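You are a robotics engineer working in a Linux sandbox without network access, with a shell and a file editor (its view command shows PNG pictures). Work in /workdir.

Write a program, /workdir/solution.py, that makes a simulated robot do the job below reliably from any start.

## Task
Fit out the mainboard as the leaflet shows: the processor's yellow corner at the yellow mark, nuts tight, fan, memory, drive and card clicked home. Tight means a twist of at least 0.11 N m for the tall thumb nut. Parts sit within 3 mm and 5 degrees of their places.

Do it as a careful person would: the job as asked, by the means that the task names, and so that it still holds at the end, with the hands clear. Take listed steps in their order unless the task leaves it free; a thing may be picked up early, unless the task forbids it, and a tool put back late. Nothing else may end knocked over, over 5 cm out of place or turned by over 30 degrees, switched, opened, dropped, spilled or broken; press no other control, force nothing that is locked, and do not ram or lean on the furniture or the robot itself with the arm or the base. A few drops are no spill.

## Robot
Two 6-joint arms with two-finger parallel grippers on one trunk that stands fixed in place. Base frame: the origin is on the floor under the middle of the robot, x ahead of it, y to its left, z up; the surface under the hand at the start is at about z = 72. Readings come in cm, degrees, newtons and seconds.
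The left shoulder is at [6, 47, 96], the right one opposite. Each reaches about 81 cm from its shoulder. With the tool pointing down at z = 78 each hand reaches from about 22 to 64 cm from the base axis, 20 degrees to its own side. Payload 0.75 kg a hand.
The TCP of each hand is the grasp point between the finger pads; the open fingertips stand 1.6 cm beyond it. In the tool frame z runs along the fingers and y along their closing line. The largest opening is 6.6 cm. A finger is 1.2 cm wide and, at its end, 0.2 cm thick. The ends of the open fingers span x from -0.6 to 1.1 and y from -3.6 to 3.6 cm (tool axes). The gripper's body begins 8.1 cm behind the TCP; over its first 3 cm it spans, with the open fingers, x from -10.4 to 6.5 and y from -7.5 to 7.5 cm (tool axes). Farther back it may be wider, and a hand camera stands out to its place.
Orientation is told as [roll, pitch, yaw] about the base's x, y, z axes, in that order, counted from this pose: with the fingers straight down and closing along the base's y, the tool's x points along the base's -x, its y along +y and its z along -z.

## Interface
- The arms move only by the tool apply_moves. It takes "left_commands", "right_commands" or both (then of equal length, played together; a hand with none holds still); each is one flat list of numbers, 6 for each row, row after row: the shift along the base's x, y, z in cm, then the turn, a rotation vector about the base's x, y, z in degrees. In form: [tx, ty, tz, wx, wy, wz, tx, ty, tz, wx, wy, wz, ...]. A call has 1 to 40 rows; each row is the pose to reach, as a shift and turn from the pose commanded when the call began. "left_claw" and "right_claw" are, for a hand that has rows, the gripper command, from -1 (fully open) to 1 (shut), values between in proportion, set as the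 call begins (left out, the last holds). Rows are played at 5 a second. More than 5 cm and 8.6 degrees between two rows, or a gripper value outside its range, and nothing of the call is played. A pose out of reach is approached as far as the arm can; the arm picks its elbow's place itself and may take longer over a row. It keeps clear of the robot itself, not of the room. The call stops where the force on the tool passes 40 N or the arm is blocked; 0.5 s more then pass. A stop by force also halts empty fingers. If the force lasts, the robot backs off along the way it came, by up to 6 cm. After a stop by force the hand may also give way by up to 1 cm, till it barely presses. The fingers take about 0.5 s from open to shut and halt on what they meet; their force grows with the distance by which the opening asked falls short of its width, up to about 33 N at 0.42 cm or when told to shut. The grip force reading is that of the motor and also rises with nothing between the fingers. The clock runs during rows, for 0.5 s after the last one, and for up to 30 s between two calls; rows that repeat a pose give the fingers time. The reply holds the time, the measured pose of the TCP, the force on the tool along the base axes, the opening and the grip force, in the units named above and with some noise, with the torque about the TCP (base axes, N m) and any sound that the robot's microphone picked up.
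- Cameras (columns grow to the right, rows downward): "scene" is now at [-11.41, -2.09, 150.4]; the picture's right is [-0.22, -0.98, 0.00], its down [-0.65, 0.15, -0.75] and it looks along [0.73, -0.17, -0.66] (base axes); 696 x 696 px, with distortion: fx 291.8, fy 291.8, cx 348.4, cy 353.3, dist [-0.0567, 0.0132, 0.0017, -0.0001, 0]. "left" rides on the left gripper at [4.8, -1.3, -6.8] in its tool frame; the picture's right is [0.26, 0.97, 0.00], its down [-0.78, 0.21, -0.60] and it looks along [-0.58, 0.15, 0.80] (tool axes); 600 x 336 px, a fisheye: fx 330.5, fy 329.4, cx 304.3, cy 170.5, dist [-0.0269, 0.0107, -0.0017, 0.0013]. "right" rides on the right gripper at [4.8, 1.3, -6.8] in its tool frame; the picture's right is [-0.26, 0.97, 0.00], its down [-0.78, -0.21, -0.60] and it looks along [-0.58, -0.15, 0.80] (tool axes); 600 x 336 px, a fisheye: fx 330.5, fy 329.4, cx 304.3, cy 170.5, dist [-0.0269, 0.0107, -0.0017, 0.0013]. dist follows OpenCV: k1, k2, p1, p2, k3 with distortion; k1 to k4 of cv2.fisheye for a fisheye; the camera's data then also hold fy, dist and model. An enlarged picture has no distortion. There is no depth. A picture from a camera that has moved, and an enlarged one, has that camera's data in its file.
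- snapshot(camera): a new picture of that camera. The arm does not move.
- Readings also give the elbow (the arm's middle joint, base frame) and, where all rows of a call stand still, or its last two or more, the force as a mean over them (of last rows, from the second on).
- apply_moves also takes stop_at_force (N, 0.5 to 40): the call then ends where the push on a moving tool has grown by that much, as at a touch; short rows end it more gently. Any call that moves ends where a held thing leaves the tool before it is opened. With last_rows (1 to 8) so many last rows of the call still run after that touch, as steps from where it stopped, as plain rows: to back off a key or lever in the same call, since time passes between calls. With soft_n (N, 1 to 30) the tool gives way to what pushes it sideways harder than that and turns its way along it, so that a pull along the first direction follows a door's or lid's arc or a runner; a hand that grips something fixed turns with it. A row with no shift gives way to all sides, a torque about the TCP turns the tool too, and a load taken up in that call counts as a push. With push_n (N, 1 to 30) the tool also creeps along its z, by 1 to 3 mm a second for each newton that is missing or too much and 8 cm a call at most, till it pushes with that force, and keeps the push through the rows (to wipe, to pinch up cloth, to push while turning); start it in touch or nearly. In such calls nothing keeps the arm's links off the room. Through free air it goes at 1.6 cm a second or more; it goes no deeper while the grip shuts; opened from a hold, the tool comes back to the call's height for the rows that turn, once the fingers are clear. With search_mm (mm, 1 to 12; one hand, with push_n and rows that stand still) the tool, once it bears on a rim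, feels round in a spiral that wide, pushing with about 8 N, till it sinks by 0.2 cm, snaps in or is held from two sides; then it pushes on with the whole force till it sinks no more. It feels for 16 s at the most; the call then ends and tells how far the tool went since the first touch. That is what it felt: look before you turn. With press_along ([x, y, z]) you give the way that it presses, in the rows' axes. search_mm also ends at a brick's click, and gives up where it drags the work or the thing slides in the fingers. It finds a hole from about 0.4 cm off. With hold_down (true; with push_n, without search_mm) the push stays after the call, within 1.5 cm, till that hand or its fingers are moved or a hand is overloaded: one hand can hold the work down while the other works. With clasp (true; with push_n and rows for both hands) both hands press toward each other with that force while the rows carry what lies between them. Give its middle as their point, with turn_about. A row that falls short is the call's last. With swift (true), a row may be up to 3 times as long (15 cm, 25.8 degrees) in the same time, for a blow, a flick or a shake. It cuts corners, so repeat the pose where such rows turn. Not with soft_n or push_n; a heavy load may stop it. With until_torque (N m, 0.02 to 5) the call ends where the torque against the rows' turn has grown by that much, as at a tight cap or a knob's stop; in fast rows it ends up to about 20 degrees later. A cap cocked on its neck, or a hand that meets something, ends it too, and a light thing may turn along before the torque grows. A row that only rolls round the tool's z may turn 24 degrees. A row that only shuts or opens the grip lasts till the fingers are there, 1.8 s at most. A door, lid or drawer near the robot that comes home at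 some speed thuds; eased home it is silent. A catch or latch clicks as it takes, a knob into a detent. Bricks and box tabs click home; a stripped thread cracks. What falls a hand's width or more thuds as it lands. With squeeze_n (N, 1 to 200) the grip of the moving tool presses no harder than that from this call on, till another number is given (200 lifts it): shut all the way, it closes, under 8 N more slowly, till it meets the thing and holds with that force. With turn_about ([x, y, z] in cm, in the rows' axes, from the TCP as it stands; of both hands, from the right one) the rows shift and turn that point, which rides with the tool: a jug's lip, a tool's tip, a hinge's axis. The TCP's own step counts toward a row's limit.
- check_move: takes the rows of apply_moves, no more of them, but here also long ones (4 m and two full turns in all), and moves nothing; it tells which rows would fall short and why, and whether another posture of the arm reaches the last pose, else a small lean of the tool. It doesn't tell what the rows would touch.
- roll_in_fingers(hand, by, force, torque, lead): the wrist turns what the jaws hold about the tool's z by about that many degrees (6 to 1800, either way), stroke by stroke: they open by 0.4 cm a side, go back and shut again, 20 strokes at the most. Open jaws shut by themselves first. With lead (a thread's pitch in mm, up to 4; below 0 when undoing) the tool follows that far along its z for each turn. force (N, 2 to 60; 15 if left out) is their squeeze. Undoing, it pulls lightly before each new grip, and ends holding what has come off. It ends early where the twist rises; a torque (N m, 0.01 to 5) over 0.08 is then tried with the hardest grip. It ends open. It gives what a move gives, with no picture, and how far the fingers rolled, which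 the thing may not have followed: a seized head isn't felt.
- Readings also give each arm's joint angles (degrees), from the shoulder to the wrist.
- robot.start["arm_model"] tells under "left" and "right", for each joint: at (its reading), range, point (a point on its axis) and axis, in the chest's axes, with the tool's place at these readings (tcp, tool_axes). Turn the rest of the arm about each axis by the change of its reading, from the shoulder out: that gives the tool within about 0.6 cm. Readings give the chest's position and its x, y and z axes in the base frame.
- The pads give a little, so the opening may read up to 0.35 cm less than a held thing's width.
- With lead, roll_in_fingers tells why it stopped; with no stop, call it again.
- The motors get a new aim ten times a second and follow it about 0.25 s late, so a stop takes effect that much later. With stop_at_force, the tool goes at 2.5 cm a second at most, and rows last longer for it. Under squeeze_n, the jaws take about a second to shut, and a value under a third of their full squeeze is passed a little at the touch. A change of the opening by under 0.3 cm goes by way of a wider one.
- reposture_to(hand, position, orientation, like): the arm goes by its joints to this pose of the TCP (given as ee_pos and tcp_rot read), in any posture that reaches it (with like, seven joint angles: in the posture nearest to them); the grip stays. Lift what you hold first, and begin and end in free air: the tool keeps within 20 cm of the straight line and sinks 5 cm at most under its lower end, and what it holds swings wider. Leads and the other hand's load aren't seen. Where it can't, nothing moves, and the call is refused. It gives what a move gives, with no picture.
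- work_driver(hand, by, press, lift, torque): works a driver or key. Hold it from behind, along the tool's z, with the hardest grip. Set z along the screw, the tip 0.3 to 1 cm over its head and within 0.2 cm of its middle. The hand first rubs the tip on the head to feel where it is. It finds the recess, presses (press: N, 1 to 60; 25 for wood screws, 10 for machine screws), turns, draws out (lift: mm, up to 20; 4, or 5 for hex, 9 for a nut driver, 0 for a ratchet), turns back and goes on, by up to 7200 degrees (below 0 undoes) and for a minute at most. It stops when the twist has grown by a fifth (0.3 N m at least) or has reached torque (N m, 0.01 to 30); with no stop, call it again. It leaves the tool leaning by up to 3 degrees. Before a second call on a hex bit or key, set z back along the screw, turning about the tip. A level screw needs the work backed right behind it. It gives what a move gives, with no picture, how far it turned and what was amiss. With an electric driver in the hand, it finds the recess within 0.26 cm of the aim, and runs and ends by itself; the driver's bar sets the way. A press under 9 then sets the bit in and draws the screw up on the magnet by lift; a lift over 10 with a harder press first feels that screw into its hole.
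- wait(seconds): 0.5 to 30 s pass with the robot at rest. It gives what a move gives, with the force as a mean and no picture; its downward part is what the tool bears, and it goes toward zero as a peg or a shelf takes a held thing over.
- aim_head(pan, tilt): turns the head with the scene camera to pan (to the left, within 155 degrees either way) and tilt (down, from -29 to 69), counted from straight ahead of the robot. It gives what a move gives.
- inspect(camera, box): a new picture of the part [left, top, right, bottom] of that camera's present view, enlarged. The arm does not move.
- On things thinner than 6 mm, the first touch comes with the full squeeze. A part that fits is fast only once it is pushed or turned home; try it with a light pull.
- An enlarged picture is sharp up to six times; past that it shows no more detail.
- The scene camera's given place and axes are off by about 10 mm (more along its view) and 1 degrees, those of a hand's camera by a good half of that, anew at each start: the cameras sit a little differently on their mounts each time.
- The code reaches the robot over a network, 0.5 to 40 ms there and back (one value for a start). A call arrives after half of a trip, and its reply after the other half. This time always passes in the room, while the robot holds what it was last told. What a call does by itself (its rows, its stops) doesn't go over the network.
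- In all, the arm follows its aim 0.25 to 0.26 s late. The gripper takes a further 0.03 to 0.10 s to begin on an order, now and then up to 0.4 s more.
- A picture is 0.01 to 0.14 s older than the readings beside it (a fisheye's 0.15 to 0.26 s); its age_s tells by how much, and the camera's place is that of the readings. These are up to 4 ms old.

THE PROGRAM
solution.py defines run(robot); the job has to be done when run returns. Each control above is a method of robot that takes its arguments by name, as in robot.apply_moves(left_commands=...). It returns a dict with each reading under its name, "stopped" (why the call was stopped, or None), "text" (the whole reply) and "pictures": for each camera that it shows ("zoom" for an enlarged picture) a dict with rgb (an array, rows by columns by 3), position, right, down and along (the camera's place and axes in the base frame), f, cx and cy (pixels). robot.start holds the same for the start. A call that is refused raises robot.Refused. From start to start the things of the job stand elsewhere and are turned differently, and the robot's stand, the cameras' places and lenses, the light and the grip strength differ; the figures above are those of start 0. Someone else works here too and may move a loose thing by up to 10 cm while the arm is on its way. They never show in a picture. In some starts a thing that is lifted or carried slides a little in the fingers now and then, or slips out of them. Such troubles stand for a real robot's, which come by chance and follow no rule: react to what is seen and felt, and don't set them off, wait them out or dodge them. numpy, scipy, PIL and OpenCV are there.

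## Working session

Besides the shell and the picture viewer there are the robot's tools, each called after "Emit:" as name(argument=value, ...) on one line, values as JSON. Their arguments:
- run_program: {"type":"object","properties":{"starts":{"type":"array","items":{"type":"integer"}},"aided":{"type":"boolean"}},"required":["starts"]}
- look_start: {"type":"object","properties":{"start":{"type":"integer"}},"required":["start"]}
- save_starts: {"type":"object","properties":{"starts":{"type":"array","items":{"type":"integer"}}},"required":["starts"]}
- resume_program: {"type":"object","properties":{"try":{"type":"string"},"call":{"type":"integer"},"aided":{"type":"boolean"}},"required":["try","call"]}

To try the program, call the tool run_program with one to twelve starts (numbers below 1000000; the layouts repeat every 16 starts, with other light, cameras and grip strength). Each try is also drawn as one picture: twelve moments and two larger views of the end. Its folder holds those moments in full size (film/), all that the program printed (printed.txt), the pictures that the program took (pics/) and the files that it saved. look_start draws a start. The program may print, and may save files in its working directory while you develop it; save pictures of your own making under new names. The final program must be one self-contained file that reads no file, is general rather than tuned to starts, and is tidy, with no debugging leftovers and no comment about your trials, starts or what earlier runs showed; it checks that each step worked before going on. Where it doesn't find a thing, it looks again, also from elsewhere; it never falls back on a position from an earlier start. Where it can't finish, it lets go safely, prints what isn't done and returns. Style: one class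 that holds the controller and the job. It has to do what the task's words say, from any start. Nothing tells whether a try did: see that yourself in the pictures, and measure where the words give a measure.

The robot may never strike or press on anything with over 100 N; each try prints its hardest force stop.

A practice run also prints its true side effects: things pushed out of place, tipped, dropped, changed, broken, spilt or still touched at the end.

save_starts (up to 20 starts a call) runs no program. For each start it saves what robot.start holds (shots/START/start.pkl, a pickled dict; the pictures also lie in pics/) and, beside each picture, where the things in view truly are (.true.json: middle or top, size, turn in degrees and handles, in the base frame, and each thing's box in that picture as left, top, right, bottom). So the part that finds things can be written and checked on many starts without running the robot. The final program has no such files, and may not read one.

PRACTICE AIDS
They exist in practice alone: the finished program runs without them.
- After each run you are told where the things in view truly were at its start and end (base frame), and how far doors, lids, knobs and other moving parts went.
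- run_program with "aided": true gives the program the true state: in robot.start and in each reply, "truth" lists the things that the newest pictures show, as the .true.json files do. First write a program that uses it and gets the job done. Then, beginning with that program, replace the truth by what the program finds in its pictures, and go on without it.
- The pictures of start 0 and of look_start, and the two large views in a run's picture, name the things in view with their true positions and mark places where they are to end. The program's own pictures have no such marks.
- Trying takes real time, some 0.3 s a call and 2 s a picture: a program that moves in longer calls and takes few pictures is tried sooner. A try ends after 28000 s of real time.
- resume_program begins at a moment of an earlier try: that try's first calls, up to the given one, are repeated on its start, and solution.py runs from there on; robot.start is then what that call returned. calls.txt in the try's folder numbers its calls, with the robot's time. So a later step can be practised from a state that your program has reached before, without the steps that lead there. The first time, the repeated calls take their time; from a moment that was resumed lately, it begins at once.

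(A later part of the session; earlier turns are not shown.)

```bash
cd /workdir; sed -n 345,640p src/g_handle.py; cat src/e_parts.py
```

```text
    # ------------------------------------------------------------ screwing

    def stance(self, thing, span):
        """How best to pinch a nut and roll by the span either way, clear of the heatsink and nearly flat on the nut."""
        rolls = np.array([pose(turn=angle * Z) for angle in np.linspace(-span, span, 3 + span // 16)])
        angles = np.array([(way, lean, roll) for lean in range(0, 39, 3) for way in range(0, 360 if lean else 1, 15)
                           for roll in range(0, 360, 12)])
        poses, lean = np.tile(np.eye(4), (len(angles), 1, 1)), angles[:, 1]
        poses[:, :3, :3] = Rotation.from_euler('ZYZ', angles, degrees=True).as_matrix() @ DOWN
        tilt = np.arcsin(np.abs(poses[:, 2] @ rolls[:, :, 1].T).max(1)) / DEG
        poses[:, :3, 3] = thing.pose[:3, 3] + np.outer(3.42 - tilt / 200, Z)
        costs = np.array([np.where(np.abs(self.joints(hand, poses)[0][:, 5]) + span < 172, 2 * self.reach_cost(hand, poses), np.inf)
                          + 0.7 * (hand is not self.move.hand) for hand in self.hands])
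        costs += (lean / 15) ** 2 + np.where(tilt < 20, (tilt / 15) ** 2, np.inf) + 150 / span
        for h, k in zip(*np.unravel_index(np.argsort(costs, None)[:np.isfinite(costs).sum()], costs.shape)):
            sweep = [place(T, gripper_points(NUT_GAP) - PINCH) for T in poses[k] @ rolls]
            if self.clearance(np.concatenate(sweep), thing) > 0.45:
                self.say('stance', span, self.hands[h].side, angles[k], round(costs[h, k], 1), self.joints(self.hands[h], poses[k])[0].round())  #DEV
                return Record(cost=costs[h, k], hand=self.hands[h], pose=poses[k] @ pose(-PINCH), span=span, lean=lean[k])
        return Record(cost=np.inf)

    def swivel(self, hand, centre, angle, level):
        """Rolls the last joint to an angle, while the wrist keeps the fingers round the upright through a point.

        If asked, the arm joins in slowly, and keeps the fingers at the point's height and their closing line level."""
        free, held = ([0, 2, 3, 4], 4) if level else ([3, 4], 2)
        q, path = hand.q.copy(), []
        for q[5] in np.linspace(q[5], angle, int(abs(angle - q[5]) / (10 if level else 24)) + 2):
            for _ in range(2):
                T, steps = self.tool(hand, q), jacobian(hand.arm, q)
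                slopes = np.r_[(lever(T[:3, :3] @ PINCH) @ steps)[:3], [0.03 * np.cross(T[:3, 1], Z) @ steps[3:]]][:held, free]
                miss = np.r_[centre - place(T, PINCH), -0.03 * T[2, 1] / DEG][:held]
                q[free] += slopes.T @ np.linalg.solve(slopes @ slopes.T + 2e-4 * np.eye(held), miss)
            path.append(q.copy())
        moving = np.isin(np.arange(6), [*free, 5])
        rows = [np.where(moving, row, hand.row) for row in self.lead_rows(hand, path, False)[0]]
        if self.command([(hand, rows[:1] * 2 * (hand.gap > 0) + rows[hand.gap == 0:-3])], swift=True):
            raise RuntimeError('the hand was stopped')

    def keep_centre(self, stance, axes):
        """Brings the fingers back round a nut if they have strayed from it along the given axes."""
        hand = stance.hand
        astray = stance.centre - place(self.tool(hand), PINCH)
        if np.linalg.norm(astray * axes) > 0.35:
            self.set_gap(hand, NUT_GAP)
            self.come_down(hand, shifted(self.tool(hand), astray), PINCH, (.2, .2, .25))

    def feel_centre(self, stance):
        """Takes a nut's centre to be between where it was seen and where the fingers that are shut on it have gone."""
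        tool = self.tool(stance.hand)
        if not 1.25 < self.reply[stance.hand.side + '_finger_gap'] < 2.15:
            raise RuntimeError('the fingers slid off the nut')
        across = unit(tool[:3, 1] * [1, 1, 0])
        stance.centre = stance.centre + 0.6 * across * ((place(tool, PINCH) - stance.centre) @ across) + 0.2 * (stance.seen - stance.centre)

    def take_stance(self, thing):
        """Brings open fingers round a nut, ready for strokes of whichever span suits best."""
        spans = (161, 60, 40, 28) if thing.at_most < RUNS_FREE - 200 else (SHORT,)
        stance = min((self.stance(thing, span) for span in spans), key=lambda stance: stance.cost)
        if np.isinf(stance.cost):
            raise RuntimeError('no hand can turn the nut')
        hand = self.move.hand = stance.hand
        hand.gap, hand.grasp = NUT_GAP, Record(gap=NUT_GAP)
        stance.centre = stance.seen = place(stance.pose, PINCH)
        rolls = np.linspace(SHORT - stance.span, stance.span - SHORT, 57)
        roll = min(rolls, key=lambda roll: abs((stance.pose @ pose(turn=roll * Z))[2, 1]) + abs(roll) / 2000)
        start = stance.pose @ pose(PINCH, roll * Z) @ pose(-PINCH)
        self.travel(hand, shifted(start, 2.5 * Z))
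        self.look(hand, stance.centre + [(x, y, -3) for x, y in square(5, 5)])
        self.come_down(hand, start, PINCH, (.2, .2, .25))
        stance.level, stance.flat, stance.middle = True, hand.q[5], hand.q[5] - hand.arm.sense * roll
        return stance

    def stroke(self, thing, stance, half):
        """Turns a nut by twice so many degrees, counts how far a free one has followed, and gives the twist at the end.

        Short strokes are level and firm, and the first ones bear down. In long ones the fingers tilt, so they hold lightly."""
        hand, level = stance.hand, half < SHORT
        hand.gap, middle = NUT_GAP, stance.flat if level else stance.middle
        if level != stance.level:
            self.swivel(hand, stance.centre, stance.flat, stance.level)
        stance.level = level
        self.keep_centre(stance, Z)
        self.swivel(hand, stance.centre, middle - hand.arm.sense * half, level)
        astray = stance.centre - place(self.tool(hand), PINCH)  #DEV
        self.keep_centre(stance, X + Y + Z)
        self.set_gap(hand, 0, 200 if level else 12)
        self.feel_centre(stance)
        before, sunk = self.tool(hand), place(self.tool(hand), PINCH)[2] - 0.15
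        thing.at_most += 2 * half
        self.swivel(hand, np.r_[stance.centre[:2], sunk] if thing.turned < IS_STARTED else stance.centre,
                    middle + hand.arm.sense * half, level)
        more = np.angle(complex(*before[:2, 1]) / complex(*self.tool(hand)[:2, 1]) / np.exp(2j * half * DEG), deg=True)
        thing.turned, thing.at_most = thing.turned + 2 * half + more, thing.at_most + more
        self.doubt_board(0.03)
        torque = -self.read_tool(hand.side)[:3, 2] @ self.reply[hand.side + '_wrist_torque']
        twist = (torque - ROLL_FRICTION) / np.cos(stance.lean * DEG)
        self.say('stroke', round(2 * half), round(thing.turned), 'twist', round(twist, 3), 'astray', astray, place(self.tool(hand), PINCH) - stance.centre, stance.centre - stance.seen, 'tilt', round(self.tool(hand)[2, 1] / DEG), self.reply[hand.side + '_finger_gap'], self.reply[hand.side + '_grip_force'], self.nut_truth(thing))  #DEV
        self.feel_centre(stance)
        return twist

    def turn_nut(self, thing, fully):
        """Starts a nut and spins it down as far as it surely runs free; if asked, it goes on till the fingers slip on the nut.

        A leaning hand may pry, and read more twist than it gives; so it goes on till the nut must be down."""
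        stance = self.take_stance(thing)
        doubt = 0.03 + 0.22 * np.sin(stance.lean * DEG)
        for _ in range(30):
            half = min(stance.span, (RUNS_FREE - thing.at_most) / 2)
            if half <= SHORT and not fully:
                return True
            twist = self.stroke(thing, stance, half if half > SHORT and thing.turned > IS_STARTED else SHORT - 1)
            if stance.level:
                (thing.twists if thing.at_most > RUNS_FREE + 2 * SHORT else thing.idle).append(twist)
            if self.twist_felt(thing) - doubt * (thing.turned < IS_DOWN) > TIGHT or thing.turned > IS_DOWN + 400:
                if getattr(self, 'probe', 0):  #DEV
                    self.say('DEEPER'); stance.seen = stance.seen - .25 * Z; stance.centre = stance.centre - .25 * Z; self.set_gap(stance.hand, NUT_GAP); self.come_down(stance.hand, shifted(self.tool(stance.hand), stance.centre - place(self.tool(stance.hand), PINCH)), PINCH, (.2, .2, .25))  #DEV
                    for _ in range(4): self.stroke(thing, stance, SHORT - 1)  #DEV
                return True
        return False

    def twist_felt(self, thing):
        """The greatest twist that a nut was felt to take, beyond what was felt while it ran free, and not by the last strokes."""
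        return max(thing.twists[:-3]) - np.median(thing.idle) if thing.twists[:-3] else 0

    def leave_nut(self, thing):
        hand = self.move.hand
        self.set_gap(hand, NUT_GAP)
        self.doubt_board(0.1)
        self.slide(hand, shifted(self.tool(hand), max(thing.pose[2, 3] + 5.2 - place(self.tool(hand), TIP)[2], 0.5) * Z))

    def check_nut(self, thing):
        """Makes sure that a nut is still on its stud, and as far down as was counted."""
        seat, hand = thing.pose, self.move.hand
        thing.done, thing.pose = False, shifted(seat, SCREW_TRAVEL * max(1 - thing.turned / RUNS_FREE, 0) * Z)
        self.travel(hand, self.vantage(hand, place(seat, 2 * Z), 14))
        self.sight(hand, thing, .25, 1, 2)
        off = (thing.pose - seat)[:3, 3]
        self.say('nut is at', off, thing.turned)  #DEV
        if np.hypot(*off[:2]) > 0.4:
            raise RuntimeError('the nut is off its stud')
        thing.done, thing.pose = True, seat
        if thing.turned > IS_DOWN and off[2] > 0.18:
            thing.turned = thing.at_most = RUNS_FREE * max(1 - off[2] / SCREW_TRAVEL, 0)

    def screw_down(self, thing, fully):
        """Runs a nut down, or tightens it. It looks at the nut after a mishap, and if the twist is in doubt."""
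        if getattr(self, 'no_screw', 0): return  #DEV
        for _ in range(10):
            try:
                finished = self.turn_nut(thing, fully)
                self.leave_nut(thing)
            except Exception as mishap:
                print(f'Turning a nut: {mishap}')
                self.say('MISHAP', mishap if isinstance(mishap, RuntimeError) else traceback.format_exc())  #DEV
                self.take_over(self.move.hand)
                self.leave_nut(thing)
                self.check_nut(thing)
                continue
            self.say('screw', round(thing.turned), round(thing.at_most), np.round(thing.idle, 2), np.round(thing.twists, 2))  #DEV
            if finished and fully and self.twist_felt(thing) < TIGHT:
                print(f'A nut stalls with a twist that reads {self.twist_felt(thing):.2f} N m.')
                self.check_nut(thing)
                finished = thing.turned > IS_DOWN
            if finished:
                thing.tight = fully
                return
        raise RuntimeError("the nut can't be turned")

    def tighten(self, nuts):
        """Tightens the nuts crosswise, once all are run down, so that the heatsink stays level."""
        def order(thing):
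            x, y = thing.pose[:2, 3] - SOCKET
            return x * y < 0, x

        try:
            for thing in sorted(nuts, key=order):
                self.move.thing = thing
                self.screw_down(thing, fully=True)
        except Exception as mishap:
            print(f'Tightening the nuts: {mishap}')
            self.say('MISHAP', mishap if isinstance(mishap, RuntimeError) else traceback.format_exc())  #DEV
            self.insist(self.recover, False)

    # ------------------------------------------------------------ the job

    def insist(self, step, *arguments):
        """Takes a step, and takes it once more if it fails."""
        try:
            step(*arguments)
        except Exception as mishap:
            print(f'Trying again: {mishap}')
            self.say('AGAIN', mishap if isinstance(mishap, RuntimeError) else traceback.format_exc())  #DEV
            step(*arguments)

    def recover(self, patient):
        """Gets the hands clear after a mishap. Unless it is patient with a thing that is still held, it looks round anew."""
        for hand in self.hands:
            self.take_over(hand)
            if hand.held and not self.grips(hand):
                hand.held.near = np.r_[self.pose_of(hand.held)[:2, 3], KIT_TOP]
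                self.set_load(hand, None)
            if hand.gap == 0 and not hand.held:
                self.set_gap(hand, hand.grasp.gap)
            if self.clearance(place(self.tool(hand), self.body(hand))) < 1.5:
                self.slide(hand, self.raised(hand, self.tool(hand), 2.5))
        holder = next((hand for hand in self.hands if hand.held), None)
        if holder and not patient:
            self.put_back(holder)
        if not (holder and patient):
            self.park(*self.hands)
            self.look_round()

    def advance(self, kind, goal):
        """Makes the next move that brings a part of this kind to its place."""
        if not any(hand.held for hand in self.hands):
            loose = [thing for thing in self.things if thing.kind is kind and not thing.done]
            loose = [thing for thing in loose if self.occupies(thing, goal)] or loose
            self.move = min((self.plan(thing, goal) for thing in loose), key=lambda move: move.cost)
            self.say('PLAN', kind.name, self.move.hand.side, round(self.move.cost, 1), 'pitch', self.move.grasp.pitch, self.move.grasp.shift, 'skew', self.move.skew, self.move.last, [(g.width, g.pitch, g.shift) for _, g in self.move.passes])  #DEV
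            if np.isinf(self.move.cost):
                raise RuntimeError(f'no hand can get at the {kind.name}')
            self.pick(self.move, goal)
        while self.move.hand.held and self.move.passes:
            self.hand_over(self.move)
        if self.move.hand.held:
            self.put(self.move.hand, self.move)

    def install(self, kind, goal):
        """Brings a part of this kind to its place, trying again after mishaps."""
        mishaps, self.move, self.left.shunned, self.right.shunned = 0, None, [], []
        for _ in range(12):
            try:
                self.advance(kind, goal)
                if self.move.thing.done and kind.screws:
                    checkpoint(self, 'screw')  #DEV
                    self.move.thing.pose = shifted(goal, -SCREW_TRAVEL * Z)
                    self.screw_down(self.move.thing, fully=False)
            except Exception as mishap:
                mishaps += 1
                print(f'Fitting the {kind.name}: {mishap}')
                self.say('MISHAP', mishap if isinstance(mishap, RuntimeError) else traceback.format_exc()); assert mishaps < 6 and self.reply['time_s'] < getattr(self, 'cap', 1700)  #DEV
                self.insist(self.recover, mishaps % 3 > 0)
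            if self.move and self.move.thing.done:
                return
        raise RuntimeError(f"the {kind.name} can't be fitted")

    def prepare(self):
        for hand in self.hands:
            self.take_over(hand)
        self.command([(hand, self.sweep(hand, hand.q, self.joints(hand, self.parking(hand))[0])) for hand in self.hands])
        self.survey(self.find_board())
        for hand in self.hands[::-1]:
            self.calibrate(hand)

    def fit_out(self):
        """Fills the places in the leaflet's order, and again where a part has come undone."""
        for _ in range(len(self.things) + 8):
            empty = [(kind, goal) for kind in self.kinds for goal in kind.places
                     if kind.name in getattr(self, 'only', [kind.name])  #DEV
                     if not any(thing.done and thing.kind is kind and self.occupies(thing, goal) for thing in self.things)]
            slack = [thing for thing in self.things if thing.kind.screws and not thing.tight]
            if slack and all(thing.done for thing in slack) and not any(kind.screws for kind, _ in empty):
                checkpoint(self, 'tighten')  #DEV
                self.tighten(slack)
            elif empty:
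                checkpoint(self, empty[0][0].name)  #DEV
                self.install(*empty[0])

    def withdraw(self):
        """Sets down whatever is still held, and takes both hands away."""
        for hand in self.hands:
            try:
                if hand.held:
                    self.take_over(hand)
                    self.put_back(hand)
                self.set_gap(hand, max(hand.gap, hand.grasp.gap if hand.grasp else OPEN))
                self.park(hand)
            except Exception as mishap:
                print(f'Withdrawing the {hand.side} hand: {mishap}')

    def run(self):
        try:
            self.insist(self.prepare)
            self.fit_out()
        except Exception as failure:
            print(f'Giving up: {failure}')
            self.say(traceback.format_exc())  #DEV
        self.withdraw()
        missing = [thing.kind.name for thing in self.things if not thing.done or thing.kind.screws and not thing.tight]
        print('Not fitted: ' + ', '.join(missing) if missing else 'All parts are fitted.')


# ---------------------------------------------------------------- how the parts are held, and where they go

# A nut goes down its stud by so much. After so many degrees it is in the thread, is still free, and is surely down.
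SCREW_TRAVEL, IS_STARTED, RUNS_FREE, IS_DOWN, TIGHT = .43, 140, 2180, 2650, .11
NUT_GAP, PINCH, SHORT = 2.3, np.array([.15, 0, 1.15]), 20


def pinches(tip, closing, width, most, approach=-Z, cost=0.0, aside=()):
    """Tool poses in a part's frame, pitched about the closing line, with the fingertips' lowest corner at tip or aside of it."""
    found = []
    for y in (closing, -closing):
        for pitch in np.arange(-most, most + 1, 5):
            z = place(pose(turn=y * pitch), approach)
            turn = np.c_[np.cross(y, z), y, z]
            at = np.array(tip) - approach * 0.5 * abs(np.sin(pitch * DEG)) - turn @ TIP
            for shift in (0, *aside, *np.negative(aside)):
                found.append(Record(pose=pose(at + shift * np.cross(y, approach), turn), width=width,
                                    pitch=pitch, shift=shift,  #DEV
                                    gap=min(OPEN, width + 1.2), cost=cost + (pitch / 20) ** 2 + (shift / 1.5) ** 2))
    return found


def nut_pinches():
    """Tool poses round a nut's head. Those cost more in which the head hides the nut's foot from the camera."""
    return [Record(pose=pose(3.1 * Z, pitch * Y) @ pose(turn=DOWN) @ pose(.35 * Z - TIP), width=1.6, gap=2.8,
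                   pitch=pitch, shift=0,  #DEV
                   cost=min((pitch / 20) ** 2, 8) + 8 * (5 < pitch < 55)) for pitch in range(-115, 116, 5)]


def lying_nut_pinches():
    """Tool poses for a nut that lies where there is little room: narrowly round its head or its stem, or end to end."""
    return [Record(pose=pose(height * Z, side * pitch * Y) @ pose(turn=DOWN) @ pose(depth * Z - TIP), width=width, gap=width + .6,
                   pitch=side * pitch, shift=height,  #DEV
                   cost=15) for height, width, depth in ((3.1, 1.6, .3), (1.8, .9, .25), (.9, .9, .25))
            for side in (1, -1) for pitch in (50, 70, 90, 110)] + pinches((-.2, 0, 1.9), Z, 3.8, 30, -X, cost=10)


def part(name, solids, turns, home, places, entry, weight, grasps, lying=(), clicks=False, screws=False, skew=0, loans=()):
    """A kind of part. It looks the same after each of `turns` turns, and meets its place `entry` above the seat.

    It may also rest in the `lying` turns, and may be taken askew by `skew` degrees, as the fingers set it straight.
    The `loans` are grasps by which one hand holds it while the other takes it anew."""
    form = shape(solids)
    grasps = [g for g in grasps if apart(form, np.eye(4), place(g.pose, gripper_points(min(OPEN, g.width + 1)))) > 0.1]
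    tilted = [(pose(turn=15 * axis) @ pose(turn=turn))[:3, :3] for turn in (0 * Z, *lying) for axis in (X, -X, Y, -Y)]
    return Record(name=name, form=form, skin=skin(form), grasps=grasps, places=[pose(at) for at in places], clicks=clicks,
                  turns=np.array([pose(turn=360 * k / turns * Z) for k in range(turns)]), home=home,
                  rests=[([0 * Z], 360 / turns), (lying, 360), (tilted, 360)], entry=entry, weight=weight, skew=skew,
                  lying=lying, screws=screws, stands=bool(home[1, 3] > 0), loans=loans)


def parts():
    """The kinds of parts, in the leaflet's order."""
    seat, slots = np.array([*SOCKET, BOARD_TOP + .4]), BOARD_TOP + .2
    cooler, pedestal = seat + .45 * Z, pose((*PEDESTAL, KIT_TOP + 1))

    def both(tip, width, most, **more):
        return pinches(tip, X, width, most, **more) + pinches(tip, Y, width, most, **more)

    return [
        part('processor', processor(), 1, pedestal, [seat], .3, .3, both((0, 0, 0), 3.75, 35), skew=20),
        part('heatsink', heatsink(), 2, pedestal, [cooler], 1.35, 2, both((0, 0, 1), 5.64, 45, aside=[1.4]), skew=15),
        part('nut', nut(), 24, pedestal, [cooler + (x, y, .45 + SCREW_TRAVEL) for x, y in square(*STUDS)], .5, .3,
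             nut_pinches() + lying_nut_pinches(), [82 * Y], screws=True),
        part('fan', fan(), 4, pedestal, [cooler + 2.4 * Z], .5, .3, pinches((0, 0, .3), Y, 5, 40), clicks=True, skew=25),
        part('stick', stick(), 1, pose((*STICK_HOLDERS[0], KIT_TOP), -90 * Z), [(*at, slots) for at in MEMORY_SLOTS], .6, .3,
             pinches((0, 0, 2.2), Y, .7, 30, aside=[1.6])
             + [g for k in (1, -1) for g in pinches((0, .25 * k, 1.8), Z, 3.6, 35, k * Y, aside=[1.6, 3.2])],
             [90 * X, -90 * X], True, loans=[g for k in (1, -1) for g in pinches((4.6 * k, 0, 2), Y, .7, 10, -k * X)]),
        part('drive', drive(), 1, pose((*DRIVE_HOLDER, KIT_TOP)), [(*DRIVE_PORT, slots)], .6, .1,
             pinches((0, 0, 2.2), X, .8, 30) + pinches((0, 0, 2.2), Y, 2.6, 55, cost=.5)
             + [g for k in (1, -1) for g in pinches((.3 * k, 0, 1.4), Y, 2.6, 25, k * X, cost=3)]
             + [g for k in (1, -1) for g in pinches((.3 * k, 0, 1.8), Z, 3.6, 25, k * X, cost=6)], [90 * Y], True,
             loans=[g for k in (1, -1) for z in (1.3, 3) for g in pinches((0, .2 * k, z), X, .8, 10, k * Y)]),
        part('card', card(), 1, pose((*CARD_HOLDER, KIT_TOP)), [(*CARD_SLOT, slots)], .6, 1.5,
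             pinches((-.7, 0, 4.4), X, 1.55, 30, aside=[1.6, 3]) + pinches((-.55, 0, 3.1), Z, 6.2, 35, -X, aside=[1.6, 3])
             + pinches((-.3, 0, 3.6), Z, 4.66, 35, X, aside=[1.6, 3]), [-90 * Y, 90 * Y], True,
             loans=pinches((-.7, -4.2, 3.4), X, 1.55, 10, Y))]
```

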